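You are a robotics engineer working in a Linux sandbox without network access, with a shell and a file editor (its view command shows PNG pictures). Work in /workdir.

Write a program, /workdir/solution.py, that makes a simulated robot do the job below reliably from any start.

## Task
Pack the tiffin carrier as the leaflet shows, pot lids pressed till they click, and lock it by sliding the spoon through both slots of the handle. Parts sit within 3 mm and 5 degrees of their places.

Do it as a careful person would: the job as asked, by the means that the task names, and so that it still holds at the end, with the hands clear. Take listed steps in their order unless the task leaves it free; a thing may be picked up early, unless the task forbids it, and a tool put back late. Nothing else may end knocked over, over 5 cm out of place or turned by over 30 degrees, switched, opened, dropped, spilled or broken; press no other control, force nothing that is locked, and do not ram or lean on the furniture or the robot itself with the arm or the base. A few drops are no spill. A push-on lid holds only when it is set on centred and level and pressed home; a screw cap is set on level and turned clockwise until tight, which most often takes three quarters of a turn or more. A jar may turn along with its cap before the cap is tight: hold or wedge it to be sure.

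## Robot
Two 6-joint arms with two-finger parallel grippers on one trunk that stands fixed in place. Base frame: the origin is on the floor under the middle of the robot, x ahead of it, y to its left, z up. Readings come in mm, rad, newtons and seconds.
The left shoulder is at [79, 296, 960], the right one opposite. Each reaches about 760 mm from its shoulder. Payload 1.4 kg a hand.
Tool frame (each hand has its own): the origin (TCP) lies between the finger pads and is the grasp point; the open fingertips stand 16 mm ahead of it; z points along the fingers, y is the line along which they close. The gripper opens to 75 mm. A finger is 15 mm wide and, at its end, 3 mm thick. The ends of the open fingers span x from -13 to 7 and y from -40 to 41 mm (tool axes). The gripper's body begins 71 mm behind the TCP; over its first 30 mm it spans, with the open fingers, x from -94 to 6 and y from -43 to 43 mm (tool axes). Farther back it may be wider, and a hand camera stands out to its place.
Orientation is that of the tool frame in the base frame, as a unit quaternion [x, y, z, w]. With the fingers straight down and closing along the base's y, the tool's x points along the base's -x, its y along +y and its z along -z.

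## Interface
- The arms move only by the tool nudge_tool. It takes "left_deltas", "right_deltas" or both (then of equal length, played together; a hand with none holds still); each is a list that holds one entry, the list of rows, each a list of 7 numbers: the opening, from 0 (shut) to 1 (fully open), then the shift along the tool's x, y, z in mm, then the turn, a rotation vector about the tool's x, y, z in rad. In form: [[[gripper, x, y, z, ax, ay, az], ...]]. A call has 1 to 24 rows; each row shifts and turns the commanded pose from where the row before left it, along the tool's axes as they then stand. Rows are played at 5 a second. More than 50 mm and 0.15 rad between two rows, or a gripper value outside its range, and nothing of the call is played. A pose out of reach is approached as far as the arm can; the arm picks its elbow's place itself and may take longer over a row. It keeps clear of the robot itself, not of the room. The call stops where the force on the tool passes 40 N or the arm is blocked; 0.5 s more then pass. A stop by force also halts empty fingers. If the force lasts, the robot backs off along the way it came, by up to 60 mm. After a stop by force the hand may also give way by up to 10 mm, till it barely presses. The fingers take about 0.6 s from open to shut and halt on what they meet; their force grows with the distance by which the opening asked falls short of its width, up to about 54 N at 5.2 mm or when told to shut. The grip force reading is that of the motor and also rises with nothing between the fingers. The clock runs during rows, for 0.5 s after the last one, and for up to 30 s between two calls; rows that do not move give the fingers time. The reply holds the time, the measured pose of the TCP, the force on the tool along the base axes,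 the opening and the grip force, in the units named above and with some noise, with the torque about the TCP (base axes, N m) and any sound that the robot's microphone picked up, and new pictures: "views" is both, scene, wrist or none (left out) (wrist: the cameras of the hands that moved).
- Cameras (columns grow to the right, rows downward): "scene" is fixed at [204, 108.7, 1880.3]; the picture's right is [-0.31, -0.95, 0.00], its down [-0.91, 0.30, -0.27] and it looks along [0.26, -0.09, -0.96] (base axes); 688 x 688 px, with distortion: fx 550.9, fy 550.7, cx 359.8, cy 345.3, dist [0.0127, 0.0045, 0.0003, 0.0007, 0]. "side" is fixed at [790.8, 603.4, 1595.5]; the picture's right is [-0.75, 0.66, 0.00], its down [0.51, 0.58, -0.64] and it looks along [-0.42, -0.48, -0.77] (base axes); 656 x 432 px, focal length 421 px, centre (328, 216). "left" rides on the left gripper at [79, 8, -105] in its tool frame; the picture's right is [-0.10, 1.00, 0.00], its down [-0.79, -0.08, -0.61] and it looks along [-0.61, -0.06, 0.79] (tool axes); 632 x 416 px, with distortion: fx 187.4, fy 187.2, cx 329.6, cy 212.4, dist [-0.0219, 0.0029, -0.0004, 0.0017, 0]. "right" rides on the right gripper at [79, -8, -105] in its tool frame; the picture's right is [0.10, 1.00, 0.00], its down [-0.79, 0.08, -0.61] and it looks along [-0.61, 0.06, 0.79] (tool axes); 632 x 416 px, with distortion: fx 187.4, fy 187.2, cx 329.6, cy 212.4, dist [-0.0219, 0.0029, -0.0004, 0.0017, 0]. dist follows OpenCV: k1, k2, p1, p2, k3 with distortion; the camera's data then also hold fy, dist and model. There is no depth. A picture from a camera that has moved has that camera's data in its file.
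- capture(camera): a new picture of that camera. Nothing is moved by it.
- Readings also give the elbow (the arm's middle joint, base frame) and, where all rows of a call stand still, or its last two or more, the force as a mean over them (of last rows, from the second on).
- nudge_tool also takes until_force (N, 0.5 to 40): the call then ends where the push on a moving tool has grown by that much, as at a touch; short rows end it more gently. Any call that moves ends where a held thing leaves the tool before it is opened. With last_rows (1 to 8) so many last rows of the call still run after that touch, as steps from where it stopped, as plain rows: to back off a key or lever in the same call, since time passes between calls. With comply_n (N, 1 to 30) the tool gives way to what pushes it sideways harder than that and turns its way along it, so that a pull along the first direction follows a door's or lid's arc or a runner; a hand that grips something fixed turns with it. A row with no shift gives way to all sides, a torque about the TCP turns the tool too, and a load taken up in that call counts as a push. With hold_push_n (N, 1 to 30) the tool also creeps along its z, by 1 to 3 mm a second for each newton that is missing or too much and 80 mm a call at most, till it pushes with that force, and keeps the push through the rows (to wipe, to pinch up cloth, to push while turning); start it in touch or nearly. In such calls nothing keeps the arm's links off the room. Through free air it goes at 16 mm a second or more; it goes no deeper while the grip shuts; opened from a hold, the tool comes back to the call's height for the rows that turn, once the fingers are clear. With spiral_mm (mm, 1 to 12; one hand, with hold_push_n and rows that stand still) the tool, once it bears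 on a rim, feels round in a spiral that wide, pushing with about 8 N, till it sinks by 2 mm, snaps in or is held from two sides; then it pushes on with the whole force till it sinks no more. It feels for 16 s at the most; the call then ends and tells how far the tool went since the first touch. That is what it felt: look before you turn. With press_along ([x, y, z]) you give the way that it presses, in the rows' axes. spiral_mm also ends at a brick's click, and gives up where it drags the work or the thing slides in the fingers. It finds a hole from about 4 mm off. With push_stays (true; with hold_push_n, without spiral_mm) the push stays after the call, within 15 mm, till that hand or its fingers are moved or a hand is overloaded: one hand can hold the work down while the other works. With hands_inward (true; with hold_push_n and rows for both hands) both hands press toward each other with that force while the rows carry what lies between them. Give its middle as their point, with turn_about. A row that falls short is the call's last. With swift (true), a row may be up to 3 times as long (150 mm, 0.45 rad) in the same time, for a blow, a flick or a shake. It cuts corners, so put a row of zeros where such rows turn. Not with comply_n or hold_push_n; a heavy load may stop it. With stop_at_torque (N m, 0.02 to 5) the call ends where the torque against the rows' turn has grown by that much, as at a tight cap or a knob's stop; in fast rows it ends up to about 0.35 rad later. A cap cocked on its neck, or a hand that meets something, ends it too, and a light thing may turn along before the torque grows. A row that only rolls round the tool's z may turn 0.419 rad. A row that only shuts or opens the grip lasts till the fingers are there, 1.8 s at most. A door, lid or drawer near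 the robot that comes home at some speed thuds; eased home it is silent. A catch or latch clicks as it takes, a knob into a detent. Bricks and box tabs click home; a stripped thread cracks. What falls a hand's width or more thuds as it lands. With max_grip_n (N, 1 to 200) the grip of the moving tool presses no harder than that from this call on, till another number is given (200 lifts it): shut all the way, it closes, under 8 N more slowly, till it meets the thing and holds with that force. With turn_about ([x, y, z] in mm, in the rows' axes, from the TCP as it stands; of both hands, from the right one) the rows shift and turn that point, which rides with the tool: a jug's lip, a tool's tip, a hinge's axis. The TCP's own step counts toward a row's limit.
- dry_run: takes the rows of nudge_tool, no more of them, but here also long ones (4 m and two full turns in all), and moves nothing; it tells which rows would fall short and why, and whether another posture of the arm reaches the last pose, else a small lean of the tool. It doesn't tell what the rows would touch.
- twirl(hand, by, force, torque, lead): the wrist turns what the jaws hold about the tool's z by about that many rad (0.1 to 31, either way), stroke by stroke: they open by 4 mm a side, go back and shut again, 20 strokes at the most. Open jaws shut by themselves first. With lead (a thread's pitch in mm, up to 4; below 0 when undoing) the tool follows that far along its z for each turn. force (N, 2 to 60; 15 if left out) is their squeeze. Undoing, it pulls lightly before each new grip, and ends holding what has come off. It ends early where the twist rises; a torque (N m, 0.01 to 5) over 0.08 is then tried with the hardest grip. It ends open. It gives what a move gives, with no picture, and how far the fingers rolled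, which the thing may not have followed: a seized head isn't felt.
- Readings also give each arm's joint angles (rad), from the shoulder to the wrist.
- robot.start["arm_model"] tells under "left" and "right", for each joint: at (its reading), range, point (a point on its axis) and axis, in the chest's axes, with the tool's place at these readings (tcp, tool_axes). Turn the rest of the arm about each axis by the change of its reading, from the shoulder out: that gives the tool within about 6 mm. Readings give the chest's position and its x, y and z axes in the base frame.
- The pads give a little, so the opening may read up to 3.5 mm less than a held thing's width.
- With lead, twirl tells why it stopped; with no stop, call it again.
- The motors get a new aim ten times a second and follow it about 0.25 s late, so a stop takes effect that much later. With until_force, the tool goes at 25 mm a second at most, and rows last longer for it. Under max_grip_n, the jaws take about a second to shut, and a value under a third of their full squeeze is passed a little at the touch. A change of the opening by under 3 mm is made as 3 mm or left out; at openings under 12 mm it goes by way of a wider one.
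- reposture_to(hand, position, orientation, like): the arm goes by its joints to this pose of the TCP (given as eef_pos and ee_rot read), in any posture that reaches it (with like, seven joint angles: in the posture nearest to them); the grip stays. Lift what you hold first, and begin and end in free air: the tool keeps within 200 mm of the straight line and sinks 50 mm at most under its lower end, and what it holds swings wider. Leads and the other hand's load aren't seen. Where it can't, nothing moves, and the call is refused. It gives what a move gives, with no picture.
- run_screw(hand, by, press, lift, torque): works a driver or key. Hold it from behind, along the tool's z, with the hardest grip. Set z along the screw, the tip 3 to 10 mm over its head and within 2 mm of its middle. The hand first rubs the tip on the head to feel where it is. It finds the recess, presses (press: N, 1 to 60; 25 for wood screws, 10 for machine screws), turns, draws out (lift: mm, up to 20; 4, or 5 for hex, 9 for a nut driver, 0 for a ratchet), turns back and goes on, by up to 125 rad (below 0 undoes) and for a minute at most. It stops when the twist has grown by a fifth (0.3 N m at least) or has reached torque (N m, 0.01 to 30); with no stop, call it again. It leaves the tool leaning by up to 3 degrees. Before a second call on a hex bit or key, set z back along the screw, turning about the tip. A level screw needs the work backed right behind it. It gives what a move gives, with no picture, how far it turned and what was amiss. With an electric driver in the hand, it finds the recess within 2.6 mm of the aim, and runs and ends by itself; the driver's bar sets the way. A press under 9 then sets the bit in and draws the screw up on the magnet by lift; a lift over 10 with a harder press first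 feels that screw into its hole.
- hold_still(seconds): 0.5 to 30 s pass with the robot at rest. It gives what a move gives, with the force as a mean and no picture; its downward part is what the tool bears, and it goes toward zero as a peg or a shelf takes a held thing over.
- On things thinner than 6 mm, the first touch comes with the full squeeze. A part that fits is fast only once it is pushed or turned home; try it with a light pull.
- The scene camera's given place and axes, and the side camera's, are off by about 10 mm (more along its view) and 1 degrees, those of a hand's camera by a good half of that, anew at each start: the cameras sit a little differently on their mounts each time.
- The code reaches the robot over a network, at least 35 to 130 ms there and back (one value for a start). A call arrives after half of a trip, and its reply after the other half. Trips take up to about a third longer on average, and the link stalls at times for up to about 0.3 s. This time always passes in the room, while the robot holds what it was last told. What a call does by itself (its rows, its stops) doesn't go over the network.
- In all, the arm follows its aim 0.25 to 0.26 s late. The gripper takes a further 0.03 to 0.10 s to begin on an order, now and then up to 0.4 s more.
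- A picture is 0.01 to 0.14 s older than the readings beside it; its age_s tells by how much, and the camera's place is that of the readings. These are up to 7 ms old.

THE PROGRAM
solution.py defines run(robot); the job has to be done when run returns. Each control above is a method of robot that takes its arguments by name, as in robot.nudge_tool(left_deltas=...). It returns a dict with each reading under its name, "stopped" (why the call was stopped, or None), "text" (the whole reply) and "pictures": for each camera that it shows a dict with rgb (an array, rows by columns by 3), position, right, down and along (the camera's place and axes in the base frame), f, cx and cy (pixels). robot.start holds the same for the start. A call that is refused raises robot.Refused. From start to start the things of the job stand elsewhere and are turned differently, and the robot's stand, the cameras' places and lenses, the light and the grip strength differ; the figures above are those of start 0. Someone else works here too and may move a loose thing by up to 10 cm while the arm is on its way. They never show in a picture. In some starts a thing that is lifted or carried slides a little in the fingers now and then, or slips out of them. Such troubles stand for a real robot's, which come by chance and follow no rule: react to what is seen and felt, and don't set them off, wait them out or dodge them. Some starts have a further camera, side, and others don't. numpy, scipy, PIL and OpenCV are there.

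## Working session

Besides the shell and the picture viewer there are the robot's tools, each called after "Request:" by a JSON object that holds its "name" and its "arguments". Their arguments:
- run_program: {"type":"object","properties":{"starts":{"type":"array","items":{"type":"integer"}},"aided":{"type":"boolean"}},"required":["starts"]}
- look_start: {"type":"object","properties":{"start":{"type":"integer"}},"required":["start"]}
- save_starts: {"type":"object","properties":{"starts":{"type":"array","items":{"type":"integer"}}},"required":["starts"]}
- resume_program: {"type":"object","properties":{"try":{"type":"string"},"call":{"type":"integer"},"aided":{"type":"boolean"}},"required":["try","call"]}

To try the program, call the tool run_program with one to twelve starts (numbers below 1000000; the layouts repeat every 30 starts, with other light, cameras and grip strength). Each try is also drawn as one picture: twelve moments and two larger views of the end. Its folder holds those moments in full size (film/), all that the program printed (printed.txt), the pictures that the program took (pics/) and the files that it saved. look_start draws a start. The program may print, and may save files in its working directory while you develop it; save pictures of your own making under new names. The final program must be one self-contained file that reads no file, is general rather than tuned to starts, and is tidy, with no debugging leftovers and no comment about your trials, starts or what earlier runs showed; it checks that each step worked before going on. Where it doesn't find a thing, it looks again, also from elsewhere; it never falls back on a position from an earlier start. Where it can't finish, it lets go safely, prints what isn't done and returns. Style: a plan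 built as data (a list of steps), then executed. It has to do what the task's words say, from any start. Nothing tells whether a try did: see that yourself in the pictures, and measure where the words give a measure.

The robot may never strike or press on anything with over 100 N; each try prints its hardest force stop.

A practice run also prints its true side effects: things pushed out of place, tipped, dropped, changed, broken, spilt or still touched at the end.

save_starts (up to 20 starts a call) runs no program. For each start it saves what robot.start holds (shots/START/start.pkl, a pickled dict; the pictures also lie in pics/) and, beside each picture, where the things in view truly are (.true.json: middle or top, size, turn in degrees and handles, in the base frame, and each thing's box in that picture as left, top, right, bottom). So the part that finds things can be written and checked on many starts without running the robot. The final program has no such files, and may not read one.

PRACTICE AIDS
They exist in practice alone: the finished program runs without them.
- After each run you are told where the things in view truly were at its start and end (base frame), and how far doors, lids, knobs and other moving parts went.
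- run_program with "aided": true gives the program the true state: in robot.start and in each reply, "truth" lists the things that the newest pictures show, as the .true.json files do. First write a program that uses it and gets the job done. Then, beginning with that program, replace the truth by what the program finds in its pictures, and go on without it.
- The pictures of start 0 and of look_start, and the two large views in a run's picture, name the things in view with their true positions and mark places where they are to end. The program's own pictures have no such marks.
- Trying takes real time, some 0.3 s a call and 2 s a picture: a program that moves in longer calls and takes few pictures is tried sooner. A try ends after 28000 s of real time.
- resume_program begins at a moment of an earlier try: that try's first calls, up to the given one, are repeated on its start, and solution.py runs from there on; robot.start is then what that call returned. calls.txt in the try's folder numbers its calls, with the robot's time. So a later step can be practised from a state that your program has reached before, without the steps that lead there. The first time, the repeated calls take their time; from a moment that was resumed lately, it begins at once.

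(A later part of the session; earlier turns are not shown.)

Request:
{"name": "run_program", "arguments": {"starts": [0,1,2,3,4,5,7,9,13,14,18,22], "aided": true}}

```text
start 0: the simulator could not run this start; take another

start 1: the program did not end by itself; ended at 25 s after 9 calls; force stops 0; side effects: none; picture: runs/020_start1/film.png
truly, at the start (base frame, mm): red tin middle [470.0, 295.0, 787.0], turned -90.0 degrees; chutney pot middle [420.0, -215.0, 776.0], turned 0.0 degrees; chutney pot middle [420.0, -285.0, 776.0], turned -90.0 degrees; chutney pot middle [420.0, -355.0, 776.0], turned -90.0 degrees; pitha roll middle [393.0, -440.0, 769.0], turned -90.0 degrees; cross divider middle [600.0, -240.0, 777.0], turned 0.0 degrees; orange laddoo middle [570.0, -367.0, 777.0], turned 0.0 degrees; white coconut laddoo middle [570.0, -437.0, 777.0], turned 0.0 degrees; green tin middle [630.0, 295.0, 787.0], turned -90.0 degrees; orange laddoo middle [640.0, -367.0, 777.0], turned 0.0 degrees; pitha roll middle [445.0, -440.0, 769.0], turned -90.0 degrees; pitha roll middle [497.0, -440.0, 769.0], turned -90.0 degrees; white coconut laddoo middle [640.0, -437.0, 777.0], turned 0.0 degrees; carrier lid middle [600.0, 136.0, 771.0], turned -1.0 degrees; carrier handle middle [460.0, -50.0, 798.0], turned -90.0 degrees; locking spoon middle [375.0, -72.0, 775.0], turned -90.0 degrees
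truly, at the end (base frame, mm): red tin middle [470.0, 295.0, 787.0], turned -90.0 degrees; chutney pot middle [420.0, -215.0, 776.0], turned 0.0 degrees; chutney pot middle [420.0, -285.0, 776.0], turned -90.0 degrees; chutney pot middle [420.0, -355.0, 776.0], turned -90.0 degrees; pitha roll middle [393.0, -440.0, 769.0], turned -90.0 degrees; cross divider middle [600.0, -240.0, 777.0], turned 0.0 degrees; orange laddoo middle [570.0, -367.0, 777.0], turned 0.0 degrees; white coconut laddoo middle [570.0, -437.0, 777.0], turned 0.0 degrees; green tin middle [630.0, 295.0, 787.0], turned -90.0 degrees; orange laddoo middle [640.0, -367.0, 777.0], turned 0.0 degrees; pitha roll middle [445.0, -440.0, 769.0], turned -90.0 degrees; pitha roll middle [497.0, -440.0, 769.0], turned -90.0 degrees; white coconut laddoo middle [640.0, -437.0, 777.0], turned 0.0 degrees; carrier lid middle [600.0, 136.0, 771.0], turned -1.0 degrees; carrier handle middle [460.0, -50.0, 798.0], turned -90.0 degrees; locking spoon middle [375.0, -72.0, 775.0], turned -90.0 degrees

start 2: the simulator could not run this start; take another

start 3: the program ran to its end; ended at 990 s after 708 calls; force stops 0; side effects: none; picture: runs/020_start3/film.png
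truly, at the start (base frame, mm): red tin middle [470.0, 395.0, 787.0], turned -90.0 degrees; chutney pot middle [420.0, -115.0, 776.0], turned 0.0 degrees; chutney pot middle [420.0, -185.0, 776.0], turned -90.0 degrees; chutney pot middle [420.0, -255.0, 776.0], turned -90.0 degrees; pitha roll middle [393.0, -340.0, 769.0], turned -90.0 degrees; cross divider middle [600.0, -140.0, 777.0], turned 0.0 degrees; orange laddoo middle [570.0, -267.0, 777.0], turned 0.0 degrees; white coconut laddoo middle [570.0, -337.0, 777.0], turned 0.0 degrees; green tin middle [630.0, 398.0, 787.0], turned -90.0 degrees; orange laddoo middle [640.0, -267.0, 777.0], turned 0.0 degrees; pitha roll middle [445.0, -340.0, 769.0], turned -90.0 degrees; pitha roll middle [497.0, -340.0, 769.0], turned -90.0 degrees; white coconut laddoo middle [640.0, -337.0, 777.0], turned 0.0 degrees; carrier lid middle [593.0, 262.0, 791.0], turned -11.0 degrees; carrier handle middle [460.0, 50.0, 798.0], turned -90.0 degrees; locking spoon middle [375.0, 28.0, 775.0], turned -90.0 degrees
truly, at the end (base frame, mm): red tin middle [562.0, 47.0, 791.0], turned -93.0 degrees; chutney pot middle [544.0, 19.0, 784.0], turned -5.0 degrees; chutney pot middle [536.0, 69.0, 792.0], turned -59.0 degrees; chutney pot middle [596.0, 45.0, 784.0], turned -95.0 degrees; pitha roll middle [393.0, -340.0, 769.0], turned -90.0 degrees; cross divider middle [600.0, -140.0, 777.0], turned 0.0 degrees; orange laddoo middle [571.0, -267.0, 777.0], turned -1.0 degrees; white coconut laddoo middle [570.0, -337.0, 777.0], turned 0.0 degrees; green tin middle [630.0, 398.0, 787.0], turned -90.0 degrees; orange laddoo middle [640.0, -267.0, 777.0], turned 0.0 degrees; pitha roll middle [445.0, -340.0, 769.0], turned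 -90.0 degrees; pitha roll middle [497.0, -340.0, 769.0], turned -90.0 degrees; white coconut laddoo middle [640.0, -337.0, 777.0], turned 0.0 degrees; carrier lid middle [593.0, 262.0, 791.0], turned -11.0 degrees; carrier handle middle [460.0, 50.0, 798.0], turned -90.0 degrees; locking spoon middle [375.0, 28.0, 775.0], turned -90.0 degrees
pot: the pot is not where it was
pot lid: the pot lid does not go in
pot lid: the pot lid does not go in
pot lid: the pot lid does not go in
pot lid: the pot lid does not go in
pot lid: the pot lid does not go in
pot lid: the pot lid does not go in
FAILED 6 pot lid
DONE call 708

start 4: the simulator could not run this start; take another

start 5: the program ran to its end; ended at 561 s after 355 calls; force stops 0; side effects: tc frame was pushed out of place; picture: runs/020_start5/film.png
truly, at the start (base frame, mm): red tin middle [420.0, 295.0, 787.0], turned -90.0 degrees; chutney pot middle [370.0, -215.0, 776.0], turned 0.0 degrees; chutney pot middle [370.0, -285.0, 776.0], turned -90.0 degrees; chutney pot middle [370.0, -355.0, 776.0], turned -90.0 degrees; pitha roll middle [343.0, -440.0, 769.0], turned -90.0 degrees; cross divider middle [550.0, -240.0, 777.0], turned 0.0 degrees; orange laddoo middle [520.0, -367.0, 777.0], turned 0.0 degrees; white coconut laddoo middle [520.0, -437.0, 777.0], turned 0.0 degrees; green tin middle [580.0, 295.0, 787.0], turned -90.0 degrees; orange laddoo middle [590.0, -367.0, 777.0], turned 0.0 degrees; pitha roll middle [395.0, -440.0, 769.0], turned -90.0 degrees; pitha roll middle [447.0, -440.0, 769.0], turned -90.0 degrees; white coconut laddoo middle [590.0, -437.0, 777.0], turned 0.0 degrees; carrier lid middle [556.0, 126.0, 771.0], turned 3.0 degrees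; carrier handle middle [410.0, -50.0, 798.0], turned -90.0 degrees; locking spoon middle [325.0, -72.0, 775.0], turned -90.0 degrees
truly, at the end (base frame, mm): red tin middle [470.0, -30.0, 791.0], turned -92.0 degrees; chutney pot middle [441.0, -355.0, 776.0], turned 57.0 degrees; chutney pot middle [504.0, -31.0, 784.0], turned -152.0 degrees; chutney pot middle [453.0, -59.0, 784.0], turned 52.0 degrees; pitha roll middle [343.0, -440.0, 769.0], turned -90.0 degrees; cross divider middle [550.0, -240.0, 777.0], turned 0.0 degrees; orange laddoo middle [520.0, -367.0, 777.0], turned 0.0 degrees; white coconut laddoo middle [520.0, -437.0, 777.0], turned 0.0 degrees; green tin middle [580.0, 295.0, 787.0], turned -90.0 degrees; orange laddoo middle [590.0, -367.0, 777.0], turned 0.0 degrees; pitha roll middle [395.0, -440.0, 769.0], turned -90.0 degrees; pitha roll middle [447.0, -440.0, 769.0], turned -90.0 degrees; white coconut laddoo middle [590.0, -437.0, 777.0], turned 0.0 degrees; carrier lid middle [556.0, 126.0, 771.0], turned 3.0 degrees; carrier handle middle [350.0, -53.0, 782.0], turned -85.0 degrees; locking spoon middle [324.0, -72.0, 774.0], turned -90.0 degrees
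pot: the fingers missed the pot
pot lid: the pot lid is 3.4 mm and 1.1 degrees off its place
pot lid: the pot lid does not go in
pot lid: the pot lid is not where it was
pot lid: the pot lid is not where it was
pot lid: the pot lid is not where it was
FAILED 6 pot lid
DONE call 355

start 7: the program ran to its end; ended at 385 s after 249 calls; force stops 0; side effects: tc cap0 is still touched; picture: runs/020_start7/film.png
truly, at the start (base frame, mm): red tin middle [420.0, 395.0, 787.0], turned -90.0 degrees; chutney pot middle [370.0, -115.0, 776.0], turned 0.0 degrees; chutney pot middle [370.0, -185.0, 776.0], turned -90.0 degrees; chutney pot middle [370.0, -255.0, 776.0], turned -90.0 degrees; pitha roll middle [343.0, -340.0, 769.0], turned -90.0 degrees; cross divider middle [550.0, -140.0, 777.0], turned 0.0 degrees; orange laddoo middle [520.0, -267.0, 777.0], turned 0.0 degrees; white coconut laddoo middle [520.0, -337.0, 777.0], turned 0.0 degrees; green tin middle [580.0, 398.0, 787.0], turned -90.0 degrees; orange laddoo middle [590.0, -267.0, 777.0], turned 0.0 degrees; pitha roll middle [395.0, -340.0, 769.0], turned -90.0 degrees; pitha roll middle [447.0, -340.0, 769.0], turned -90.0 degrees; white coconut laddoo middle [590.0, -337.0, 777.0], turned 0.0 degrees; carrier lid middle [551.0, 259.0, 771.0], turned -5.0 degrees; carrier handle middle [410.0, 50.0, 798.0], turned -90.0 degrees; locking spoon middle [325.0, 28.0, 775.0], turned -90.0 degrees
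truly, at the end (base frame, mm): red tin middle [492.0, 50.0, 791.0], turned -100.0 degrees; chutney pot middle [142.0, 505.0, 982.0], turned -24.0 degrees; chutney pot middle [481.0, 82.0, 784.0], turned -91.0 degrees; chutney pot middle [525.0, 45.0, 784.0], turned -130.0 degrees; pitha roll middle [343.0, -340.0, 769.0], turned -90.0 degrees; cross divider middle [550.0, -140.0, 777.0], turned 0.0 degrees; orange laddoo middle [520.0, -267.0, 777.0], turned 0.0 degrees; white coconut laddoo middle [520.0, -337.0, 777.0], turned 0.0 degrees; green tin middle [580.0, 398.0, 787.0], turned -90.0 degrees; orange laddoo middle [590.0, -267.0, 777.0], turned 0.0 degrees; pitha roll middle [395.0, -340.0, 769.0], turned -90.0 degrees; pitha roll middle [447.0, -340.0, 769.0], turned -90.0 degrees; white coconut laddoo middle [590.0, -337.0, 777.0], turned 0.0 degrees; carrier lid middle [551.0, 259.0, 771.0], turned -5.0 degrees; carrier handle middle [354.0, 50.0, 782.0], turned -91.0 degrees; locking spoon middle [322.0, 28.0, 774.0], turned -90.0 degrees
pot lid: the pot lid is 3.5 mm and 0.8 degrees off its place
pot lid: the pot lid does not go in
pot lid: the left arm finds no clear way
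pot lid: the left arm finds no clear way
pot lid: the left arm finds no clear way
FAILED 5 pot lid
the left arm finds no clear way
DONE call 249

start 9: the simulator could not run this start; take another

start 13: the program ran to its end; ended at 1086 s after 702 calls; force stops 0; side effects: none; picture: runs/020_start13/film.png
truly, at the start (base frame, mm): red tin middle [470.0, 245.0, 787.0], turned -90.0 degrees; chutney pot middle [420.0, -265.0, 776.0], turned 0.0 degrees; chutney pot middle [420.0, -335.0, 776.0], turned -90.0 degrees; chutney pot middle [420.0, -405.0, 776.0], turned -90.0 degrees; pitha roll middle [393.0, -490.0, 769.0], turned -90.0 degrees; cross divider middle [600.0, -290.0, 777.0], turned 0.0 degrees; orange laddoo middle [570.0, -417.0, 777.0], turned 0.0 degrees; white coconut laddoo middle [570.0, -487.0, 777.0], turned 0.0 degrees; green tin middle [630.0, 248.0, 787.0], turned -90.0 degrees; orange laddoo middle [640.0, -417.0, 777.0], turned 0.0 degrees; pitha roll middle [445.0, -490.0, 769.0], turned -90.0 degrees; pitha roll middle [497.0, -490.0, 769.0], turned -90.0 degrees; white coconut laddoo middle [640.0, -487.0, 777.0], turned 0.0 degrees; carrier lid middle [599.0, 111.0, 791.0], turned 0.0 degrees; carrier handle middle [460.0, -100.0, 798.0], turned -90.0 degrees; locking spoon middle [375.0, -122.0, 775.0], turned -90.0 degrees
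truly, at the end (base frame, mm): red tin middle [562.0, -71.0, 791.0], turned -106.0 degrees; chutney pot middle [594.0, -80.0, 784.0], turned -43.0 degrees; chutney pot middle [538.0, -95.0, 784.0], turned -15.0 degrees; chutney pot middle [554.0, -39.0, 784.0], turned 9.0 degrees; pitha roll middle [393.0, -490.0, 769.0], turned -90.0 degrees; cross divider middle [562.0, -70.0, 836.0], turned -15.0 degrees; orange laddoo middle [573.0, -37.0, 835.0], turned 76.0 degrees; white coconut laddoo middle [593.0, -78.0, 835.0], turned 24.0 degrees; green tin middle [561.0, -71.0, 842.0], turned -105.0 degrees; orange laddoo middle [555.0, -109.0, 836.0], turned -27.0 degrees; pitha roll middle [445.0, -490.0, 769.0], turned -90.0 degrees; pitha roll middle [497.0, -490.0, 769.0], turned -90.0 degrees; white coconut laddoo middle [529.0, -66.0, 837.0], turned -2.0 degrees; carrier lid middle [600.0, 105.0, 771.0], turned -4.0 degrees; carrier handle middle [460.0, -100.0, 798.0], turned -90.0 degrees; locking spoon middle [375.0, -122.0, 775.0], turned -90.0 degrees
red tin: the left arm was stopped: stopped in row 4 (left hand): the held thing left the tool; the commanded pose is now the measured one
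pot: the pot is not where it was
pot: the right arm was stopped: stopped in row 4 (right hand): the held thing left the tool; the commanded pose is now the measured one
pot lid: the pot lid does not go in
carrier lid: the fingers missed the carrier lid
white laddoo: the white laddoo is not where it was
white laddoo: the white laddoo is not where it was
white laddoo: the fingers came down on the white laddoo
white laddoo: the fingers missed the white laddoo
white laddoo: the fingers came down on the white laddoo
white laddoo: the fingers came down on the white laddoo
FAILED 14 white laddoo
DONE call 702

start 14: the simulator could not run this start; take another

start 18: the simulator could not run this start; take another

start 22: the program ran to its end; ended at 434 s after 273 calls; force stops 0; side effects: tc cap0 is still touched; picture: runs/020_start22/film.png
truly, at the start (base frame, mm): red tin middle [370.0, 395.0, 787.0], turned -90.0 degrees; chutney pot middle [320.0, -115.0, 776.0], turned 0.0 degrees; chutney pot middle [320.0, -185.0, 776.0], turned -90.0 degrees; chutney pot middle [320.0, -255.0, 776.0], turned -90.0 degrees; pitha roll middle [293.0, -340.0, 769.0], turned -90.0 degrees; cross divider middle [500.0, -140.0, 777.0], turned 0.0 degrees; orange laddoo middle [470.0, -267.0, 777.0], turned 0.0 degrees; white coconut laddoo middle [470.0, -337.0, 777.0], turned 0.0 degrees; green tin middle [530.0, 395.0, 787.0], turned -90.0 degrees; orange laddoo middle [540.0, -267.0, 777.0], turned 0.0 degrees; pitha roll middle [345.0, -340.0, 769.0], turned -90.0 degrees; pitha roll middle [397.0, -340.0, 769.0], turned -90.0 degrees; white coconut laddoo middle [540.0, -337.0, 777.0], turned 0.0 degrees; carrier lid middle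 [506.0, 228.0, 771.0], turned -3.0 degrees; carrier handle middle [360.0, 50.0, 798.0], turned -90.0 degrees; locking spoon middle [275.0, 28.0, 775.0], turned -90.0 degrees
truly, at the end (base frame, mm): red tin middle [484.0, 54.0, 791.0], turned -89.0 degrees; chutney pot middle [467.0, 24.0, 784.0], turned -137.0 degrees; chutney pot middle [466.0, 82.0, 784.0], turned -87.0 degrees; chutney pot middle [518.0, 54.0, 784.0], turned -147.0 degrees; pitha roll middle [293.0, -340.0, 769.0], turned -90.0 degrees; cross divider middle [500.0, -140.0, 777.0], turned 0.0 degrees; orange laddoo middle [470.0, -267.0, 777.0], turned 0.0 degrees; white coconut laddoo middle [470.0, -337.0, 777.0], turned 0.0 degrees; green tin middle [530.0, 395.0, 787.0], turned -90.0 degrees; orange laddoo middle [540.0, -267.0, 777.0], turned 0.0 degrees; pitha roll middle [345.0, -340.0, 769.0], turned -90.0 degrees; pitha roll middle [397.0, -340.0, 769.0], turned -90.0 degrees; white coconut laddoo middle [540.0, -337.0, 777.0], turned 0.0 degrees; carrier lid middle [506.0, 228.0, 771.0], turned -3.0 degrees; carrier handle middle [360.0, 50.0, 798.0], turned -90.0 degrees; locking spoon middle [275.0, 28.0, 775.0], turned -90.0 degrees
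pot lid: the pot lid does not go in
pot lid: the pot lid does not go in
pot lid: the left arm finds no clear way
pot lid: the left arm finds no clear way
pot lid: the left arm finds no clear way
FAILED 5 pot lid
the left arm finds no clear way
DONE call 273
```

```bash
cd /workdir && ls && wc -l src/*.py hooks.py
```

```text
a1.py
a2.py
build.sh
cal.json
cal.pkl
cal.py
calshapes.py
cams.pkl
core.py
crop.py
dev.py
e1.py
e2.py
e3.py
e4.py
e5.py
e6.py
e7.py
ed.py
explib.py
extra.py
fit0.py
fs.py
fs2.py
fs3.py
g1.pkl
g1.py
geo.py
hooks.py
kin.py
lagstat.py
m1.py
m2.py
m3.py
mk.py
mont.py
off.py
ov.py
ov2.py
params.json
pics
reg.pkl
runs
sc.py
sc2.py
sc3.py
shots
solution.py
src
src_old1
src_old2
start0
t.py
thr.py
tp.py
ts.py
tsv.py
tw.py
v
x_dry.py
  274 src/s1_geometry.py
  220 src/s2_parts.py
  127 src/s3_pictures.py
   79 src/s4_arms.py
  253 src/s5_belief.py
   72 src/s6_search.py
  280 src/s7_world.py
  108 src/s8_planning.py
  413 src/s9_job.py
  119 hooks.py
 1945 total
```

```bash
cd /workdir && cat src/s9*.py
```

```text
# ---------------------------------------------------------------- how each part is handled

@dataclass
class Handling:
    """The tool's poses on a part to choose from, the part's width between the pads, and the force to hold it with.

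    The fingers are `spare` wider than the part as they come and `release` wider as they leave. Where they don't fit
    in beside it, they let it go from the least of the `drops` that gives them room.
    """
    grips: np.ndarray
    width: float
    force: float = 200.0
    spare: float = 12.0
    release: float = 4.0
    drops: tuple = (0,)
    lift: float = 55.0


def grips(places, holds, rolls=(0,)):
    return np.array([place @ turn(X, roll) @ hold for place, hold, roll in product(places, holds, rolls)])


def both_ways(places):
    return [place @ way for place in places for way in HALF_TURNS]


ACROSS = turn(Z, 90)
TIN_RIMS = both_ways([way @ shift(0, 64, TIN_HEIGHT) for way in headings(10) if abs(way[1, 1]) < 0.9])
TIN = Handling(grips(TIN_RIMS, [pinch(20, pitch) for pitch in range(10, 61, 10)]), 3, spare=20, release=12)
LADDOO = Handling(grips([shift(z=17.7)], [nip(1.5, 12, pitch) for pitch in range(0, 51, 10)], (-10, 0, 10)),
                  37, force=3, drops=(8, 12, 16, 20, 24))
HANDLING = {
    "frame": Handling(grips(both_ways([shift(0, 69, STRAP_TOP - 11)]), [nip(-2, 3, pitch) for pitch in range(10, 61, 10)]),
                      2.8, spare=22, release=16, lift=12),
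    "red tin": TIN, "green tin": TIN, "yellow tin": TIN, "orange laddoo": LADDOO, "white laddoo": LADDOO,
    "pot": Handling(grips([shift(z=35)], [pinch(10, pitch) for pitch in range(0, 56, 5)]), 40, force=15, release=3, drops=(0, 4)),
    "pot lid": Handling(grips([shift(z=11)], [pinch(7, pitch) for pitch in range(0, 56, 5)]), 45.5, release=3),
    "divider": Handling(grips(both_ways([turn(Z, 45) @ shift(x, 0, 36) for x in (25, 35)]),
                              [pinch(16, pitch) for pitch in range(10, 51, 10)]), 2.6, spare=20, release=10),
    "roll": Handling(grips([shift(0, y, 10.3) @ ACROSS for y in (-12, 0, 12)], [nip(1.5, 12, pitch) for pitch in range(0, 51, 10)],
                           range(-30, 31, 10)), 21, force=3, drops=(0, 4, 8, 12, 16)),
    "carrier lid": Handling(grips([shift(z=24)], [pinch(13, pitch) for pitch in range(10, 51, 5)]), 28.4, force=40, spare=16, release=10),
    "handle": Handling(grips([shift(z=70.3) @ ACROSS], [nip(-2, 6, pitch) for pitch in range(0, 51, 10)], range(-75, 76, 15)),
                       17, release=10),
    "spoon": Handling(grips([shift(0, -88.2, 2.5) @ ACROSS], [nip(-2, 6, pitch) for pitch in range(30, 46, 5)]), 34, release=10),
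}


# ---------------------------------------------------------------- the plan

@dataclass
class Step:
    """An action of the job on a part. Its place is given in the frame of its base, or in the world if it has none.

    The part comes by way of the `entry` offsets from that place, with a look at each. One that `clicks` is pressed home.
    """
    action: str
    name: str
    base: str = None
    place: np.ndarray = None
    entry: tuple = ()
    clicks: bool = False


def from_above(*heights):
    return tuple((0, 0, height) for height in heights + (0,))


def between_the_straps(height, *lower):
    return ((-80, 0, height),) + from_above(height, *lower)


PLAN = [
    Step("draw_near", "frame", entry=from_above(12)),
    Step("pack", "red tin", "frame", shift(z=FRAME_FLOOR), between_the_straps(172, 150, 12)),
    *[Step("pack", "pot", "red tin", pose(seat[:3, 3]), from_above(65, 22, 8)) for seat in SEATS[::-1]],
    *[Step("pack", "pot lid", "red tin", pose(seat[:3, 3] + 28 * Z), from_above(38, 22, 11), clicks=True) for seat in SEATS[::-1]],
    Step("lay_flat", "carrier lid", entry=from_above(55, 12)),
    Step("pack", "green tin", "frame", shift(z=FRAME_FLOOR + TIN_PITCH), between_the_straps(122, 100, 12)),
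    Step("pack", "divider", "green tin", shift(z=TIN_FLOOR), from_above(65, 40, 12)),
    *[Step("pack", "orange laddoo", "green tin", shift(0, y, TIN_FLOOR), from_above(65, 35)) for y in (35, -35)],
    *[Step("pack", "white laddoo", "green tin", shift(x, 0, TIN_FLOOR), from_above(65, 35)) for x in (35, -35)],
    Step("pack", "yellow tin", "frame", shift(z=FRAME_FLOOR + 2 * TIN_PITCH), between_the_straps(72, 50, 12)),
    *[Step("pack", "roll", "yellow tin", shift(x, 0, TIN_FLOOR), from_above(65, 28)) for x in (-34, 0, 34)],
    Step("pack", "carrier lid", "yellow tin", shift(z=TIN_PITCH), between_the_straps(14)),
    Step("pack", "handle", "frame", shift(z=169.5), from_above(60, 45, 28)),
    Step("pack", "spoon", "frame", shift(0, -16.3, 181.2), tuple((0, -y, 0) for y in (200, 184, 174, 160, 100, 50, 36, 20, 0))),
]


# ---------------------------------------------------------------- the job

@dataclass
class Way:
    """Which arm takes which part from where with what grip. The turns are those that leave the part as it is."""
    cost: float
    arm: Arm
    part: Body
    origin: np.ndarray
    grip: np.ndarray
    put_turn: np.ndarray
    drop: float


class Job:
    """Carries out the steps of the plan."""

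    ATTEMPTS = 5
    HOVER = 55.0
    GIVE = 8.0
    EASY = 12.0

    def __init__(self, robot):
        self.world = World(robot)
        self.frame = self.world["frame"]
        self.lost, self.packed, self.homes, self.frame_home = list(self.world.bodies), [], {}, None
        self.way, self.trail = None, []
        self.random = np.random.default_rng(0)

    # -------- choosing

    def goal(self, step):
        """Where a step's part belongs. A base that is alike from both sides is taken as it faces the robot."""
        if step.base is None:
            return step.place
        base = self.world[step.base]
        return min(base.pose @ base.shape.turns, key=lambda frame: abs(yaw_of(frame))) @ step.place

    def candidates(self, step):
        """The parts that a step may use; one that lies amiss in the carrier comes first."""
        parts = [body for body in self.world.bodies if body.name == step.name and body not in self.packed]
        return [part for part in parts if part.parent is not None] or parts

    def choose(self, step, whim=0.0):
        """The easiest way to do a step. With some whim, a way that is nearly as easy may be taken."""
        world, handling, parts, ways = self.world, HANDLING[step.name], self.candidates(step), []
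        turns, goal = parts[0].shape.turns, self.goal(step)
        offsets = np.array(step.entry, float) @ goal[:3, :3].T
        offsets = np.concatenate([between(pose(b), pose(a), 35, 1)[:, :3, 3] for a, b in zip(offsets, offsets[1:])])
        for arm in world.arms:
            picks = []
            for part in parts:
                tools = part.pose @ turns[:, None] @ handling.grips
                paths = [tools, drawn_back(tools, 25), drawn_back(tools, self.HOVER), moved(tools, handling.lift * Z)]
                picks.append(strain(arm, np.stack(paths, 2), handling.width + handling.spare, world.solids(), 4))
            for drop in handling.drops if np.isfinite(picks).any() else ():
                tools = goal @ turns[:, None] @ handling.grips
                low = moved(tools, drop * Z)
                paths = [low, drawn_back(low, 30)] + [moved(tools, np.maximum(offset, (-np.inf, -np.inf, drop))) for offset in offsets]
                puts = strain(arm, np.stack(paths, 2), handling.width + handling.release, world.solids(parts[0]), 2)
                puts += 0.5 * drop + whim * self.random.random(puts.shape[1])
                for part, pick in zip(parts, picks):
                    k = np.argmin(pick.min(0) + puts.min(0))
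                    ways.append(Way(pick[:, k].min() + puts[:, k].min(), arm, part, part.pose @ turns[pick[:, k].argmin()],
                                    handling.grips[k], turns[puts[:, k].argmin()], drop))
        way = min(ways, key=lambda way: way.cost, default=None)
        if way is None or not np.isfinite(way.cost):
            raise Setback(f"the {step.name} is out of reach")
        return way

    def rehearse(self, place, limit):
        """By how much the steps would be harder than easy with the frame at a place. Gives up at a limit."""
        before = [(body, body.parent, body.local) for body in self.world.bodies]
        self.frame.local, total = place, 0.0
        for step in PLAN:
            if step.base is not None and total < limit:
                try:
                    way = self.choose(step)
                    part, cost = way.part, way.cost - 0.4 * way.drop
                except Setback:
                    part, cost = self.candidates(step)[0], 100.0
                total += max(0.0, cost - self.EASY)
                part.parent = self.world[step.base]
                part.local = inverse(part.parent.pose) @ self.goal(step)
                self.packed.append(part)
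        for body, parent, local in before:
            body.parent, body.local = parent, local
        self.packed = []
        return total

    # -------- moving and looking

    def travel(self, arm, goal):
        """Moves by a clear way: briskly where there is room, else in corrected steps."""
        corners = []
        for corner, clear in route(arm, goal, self.world.solids(arm.load)) + [(None, 0)]:
            if clear > 10:
                corners.append(corner)
                continue
            if corners:
                arm.go(corners)
                corners = []
            if corner is not None and not arm.creep(corner, 3, leg=40 + 8 * max(clear, 0)):
                raise Setback(f"something is in the way of the {arm.side} hand")

    def park(self, arm):
        if apart(arm.pose, arm.parking())[0] > 60:
            self.travel(arm, arm.parking())

    def watch(self, arm, *bodies):
        """Looks closely at things, any of which may have shifted a little. What fits badly is sought more widely.

        Other things that have plainly left their places are noted as lost.
        """
        world, picture = self.world, self.world.take_picture(arm)

        def seek(things, factor):
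            for body in things:
                body.may_have_moved(factor)
            if things:
                world.sight(picture, arm)

        def worse_than(least, things):
            return [body for body in things if world.fit(body) < least]

        seek(bodies, 1)
        gone = worse_than(0.2, bodies)
        missing = [body for body in world.bodies if body.is_missing() and body not in (*bodies, *self.lost)]
        seek(worse_than(0.3, bodies) + missing, 3)
        self.lost += [body for body in missing if body.is_missing()]
        for factor in 8, 2:
            seek(worse_than(0.3, gone), factor)
        for body in worse_than(0.25, gone):
            raise Setback(f"the {body.name} is not where it was", worse_than(0.25, gone))

    def around(self, step):
        """The things that a step's part goes into."""
        return [body for body in self.world.bodies if step.base and self.world[step.base].rides_on(body)]

    # -------- taking and putting

    def take(self, way, step):
        arm, part, handling = way.arm, way.part, HANDLING[step.name]
        leans = tilt_of(way.origin) > 3
        part.settle(part.parent, way.origin, doubt(2, 2, 2, 2) if leans or part.parent else doubt(2, 0.3, 0.3, 2))
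        self.travel(arm, drawn_back(part.pose @ way.grip, self.HOVER))
        arm.set_gap(handling.width + handling.spare)
        self.watch(arm, part)
        if self.lost:
            raise Setback(f"the {self.lost[0].name} has been moved")
        self.trail = [drawn_back(part.pose @ way.grip, self.HOVER)]
        if apart(arm.pose, self.trail[0])[0] > 4:
            arm.creep(self.trail[0], 2.5)
            self.watch(arm, part)
        if not arm.creep(part.pose @ way.grip, 1.2, leg=30, give=self.GIVE):
            raise Setback(f"the fingers came down on the {part.name}", [part])
        arm.set_gap(0, handling.force)
        if abs(arm.gap - handling.width + 1) > 4 or arm.gap < 0.5:
            raise Setback(f"the fingers missed the {part.name}", [part])
        if part.parent is None:
            self.homes[part], exits = part.pose, [handling.lift * Z]
        else:
            exits = np.array(step.entry[-2::-1]) @ self.goal(step)[:3, :3].T
        off_centre = (inverse(arm.pose) @ part.pose @ way.grip)[1, 3]
        part.settle(arm.hand, moved(part.pose, -off_centre * arm.pose[:3, 1]), doubt(0.5, 0.5, 1, 1))
        arm.load, arm.sounds, self.trail = part, [], []
        for target in [moved(arm.pose, offset) for offset in exits]:
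            arm.creep(target, 6, leg=60)

    def holding_at(self, way, step, offset):
        """The tool's pose when it holds the part at an offset from its place."""
        offset = np.maximum(offset, (-np.inf, -np.inf, way.drop))
        return self.goal(step) @ pose(offset) @ way.put_turn @ inverse(way.part.local)

    def advance(self, way, step, start, end):
        """Brings the held part from one offset to the next. Where it catches, it tries again a little aside."""
        arm, is_last = way.arm, not any(end)
        across = (X, Y) if start[1] == end[1] else (X, Z)
        self.trail.append(arm.pose)
        for aside in [0 * X] + [size * axis for axis in across[::-1] for size in (1.5, -1.5)]:
            if aside.any():
                arm.creep(self.trail[-1], 3)
                self.watch(arm, way.part, *self.around(step))
                arm.creep(self.holding_at(way, step, start + aside), 1.0)
            if arm.creep(self.holding_at(way, step, end + aside), 1.5 if is_last and not way.drop else 1.0, give=self.GIVE):
                if not is_last:
                    return self.watch(arm, way.part, *self.around(step))
                if not step.clicks or arm.press_down():
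                    return None
        raise Setback(f"the {step.name} does not go in")

    def release(self, way, base):
        arm, part, handling = way.arm, way.part, HANDLING[way.part.name]
        frame = moved(part.pose, -way.drop * Z)
        if base is None:
            frame = pose((*frame[:2, 3], TABLE_HEIGHT)) @ turn(Z, yaw_of(frame))
        rests = base is None or way.drop
        part.settle(base, frame, doubt(2, 0.3, 0.3, 2) if rests else doubt(1.5, 1.5, 1.5, 1.5))
        arm.load, self.trail = None, []
        arm.set_gap(max(handling.width, arm.gap + 1) + handling.release)
        arm.creep(drawn_back(arm.pose, 30), 6)

    def put(self, way, step):
        arm, part = way.arm, way.part
        self.travel(arm, self.holding_at(way, step, step.entry[0]))
        part.may_have_moved(2)
        self.watch(arm, part, *self.around(step))
        if arm.error(self.holding_at(way, step, step.entry[0])) > 2.5:
            arm.creep(self.holding_at(way, step, step.entry[0]), 2)
        for start, end in zip(step.entry, step.entry[1:]):
            self.advance(way, step, start, end)
        self.release(way, step.base and self.world[step.base])
        self.watch(arm, part, *self.around(step))

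    def move(self, step, whim):
        """Takes a part to its place and leaves it there."""
        self.way = way = self.choose(step, whim)
        for arm in self.world.arms:
            if arm is not way.arm:
                self.park(arm)
        self.take(way, step)
        self.put(way, step)

    def misfit(self, part, step):
        """How many mm and degrees a part is off its place."""
        misses = [to_vector(inverse(self.goal(step) @ way) @ part.pose) * part.shape.shown for way in part.shape.turns]
        miss = min(misses, key=lambda miss: np.linalg.norm(miss[3:]))
        return np.linalg.norm(miss[:3]), np.degrees(np.linalg.norm(miss[3:]))

    # -------- the actions

    def is_vacant(self, place, body):
        """Whether a tin could stand at a place if the body were away."""
        disc = carry(place, np.r_[ring(70, 8, 36), ring(35, 8)])
        return all(solid.distance(disc).min() > 12 for solid in self.world.solids(body))

    def draw_near(self, step, whim):
        """Shifts the empty frame by less than 5 cm from its home if that brings the steps better within reach."""
        home = min(self.frame_home @ HALF_TURNS, key=lambda frame: abs(yaw_of(frame)))
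        best, least = None, self.rehearse(self.frame.pose, np.inf) - 3
        for angle in 180, 215, 145, 250, 110:
            place = moved(home, np.maximum(40 * turn(Z, angle)[:3, 0], (-36, -40, 0))) @ turn(Z, -12)
            if least > 3 and self.is_vacant(place, self.frame):
                total = self.rehearse(place, least)
                best, least = (place, total) if total < least else (best, least)
        if best is not None:
            self.move(replace(step, place=best), whim)

    def lay_flat(self, step, whim):
        """A lid that leans on a tin is laid where the first tin stood, so that it doesn't fall."""
        if tilt_of(self.world[step.name].pose) > 5:
            self.move(replace(step, place=pose(self.homes[self.packed[0]][:3, 3])), whim)

    def pack(self, step, whim):
        self.move(step, whim)
        distance, angle = self.misfit(self.way.part, step)
        if (distance > 3 or angle > 5) and not self.way.drop:
            raise Setback(f"the {step.name} is {distance:.1f} mm and {angle:.1f} degrees off its place")
        self.packed.append(self.way.part)

    # -------- after a setback

    def free_hand(self):
        """Takes the working hand back out the way it came, and puts back what it still holds."""
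        way, trail, self.way, self.trail = self.way, self.trail, None, []
        if way is None:
            return
        arm, part, handling = way.arm, way.part, HANDLING[way.part.name]
        if arm.load and arm.gap < max(handling.width - 8, 0.5):
            part.settle(None, shift(), np.zeros(6))
            arm.load = None
            self.lost.append(part)
        if not arm.load and not arm.opening:
            arm.set_gap(handling.width + handling.release)
        for target in trail[::-1]:
            arm.creep(target, 3)
        if arm.load:
            self.way, tool = way, self.homes[part] @ inverse(part.local)
            self.travel(arm, moved(tool, handling.lift * Z))
            arm.creep(tool, 2, leg=15)
            self.release(replace(way, drop=0), None)
            self.way = None
            self.lost.append(part)

    def find_lost(self):
        for arm in self.world.arms:
            self.park(arm)
        self.world.survey([body for body in self.world.bodies if body in self.lost and body.parent is None])
        self.lost = []
        if self.frame_home is None:
            self.frame_home = self.frame.pose

    def do(self, step):
        """Does one step, and begins it anew after a setback."""
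        for attempt in range(self.ATTEMPTS):
            try:
                self.free_hand()
                if self.lost:
                    self.find_lost()
                getattr(self, step.action)(step, whim=2.0 * attempt)
                self.way = None
                return True
            except Setback as setback:
                print(f"{step.name}: {setback}")
                self.lost += setback.lost
        return False

    def finish(self):
        """Lets go of whatever is held and takes the hands away."""
        for action in self.free_hand, *[lambda arm=arm: self.park(arm) for arm in self.world.arms]:
            try:
                action()
            except Setback as setback:
                print(setback)


def run(robot):
    job, steps = Job(robot), list(PLAN)
    while steps and job.do(steps[0]):
        steps.pop(0)
    job.finish()
    left = [step.name for step in steps if step.action == "pack"]
    print("Not done: " + ", ".join(left) if left else "The carrier is packed and locked.")
```

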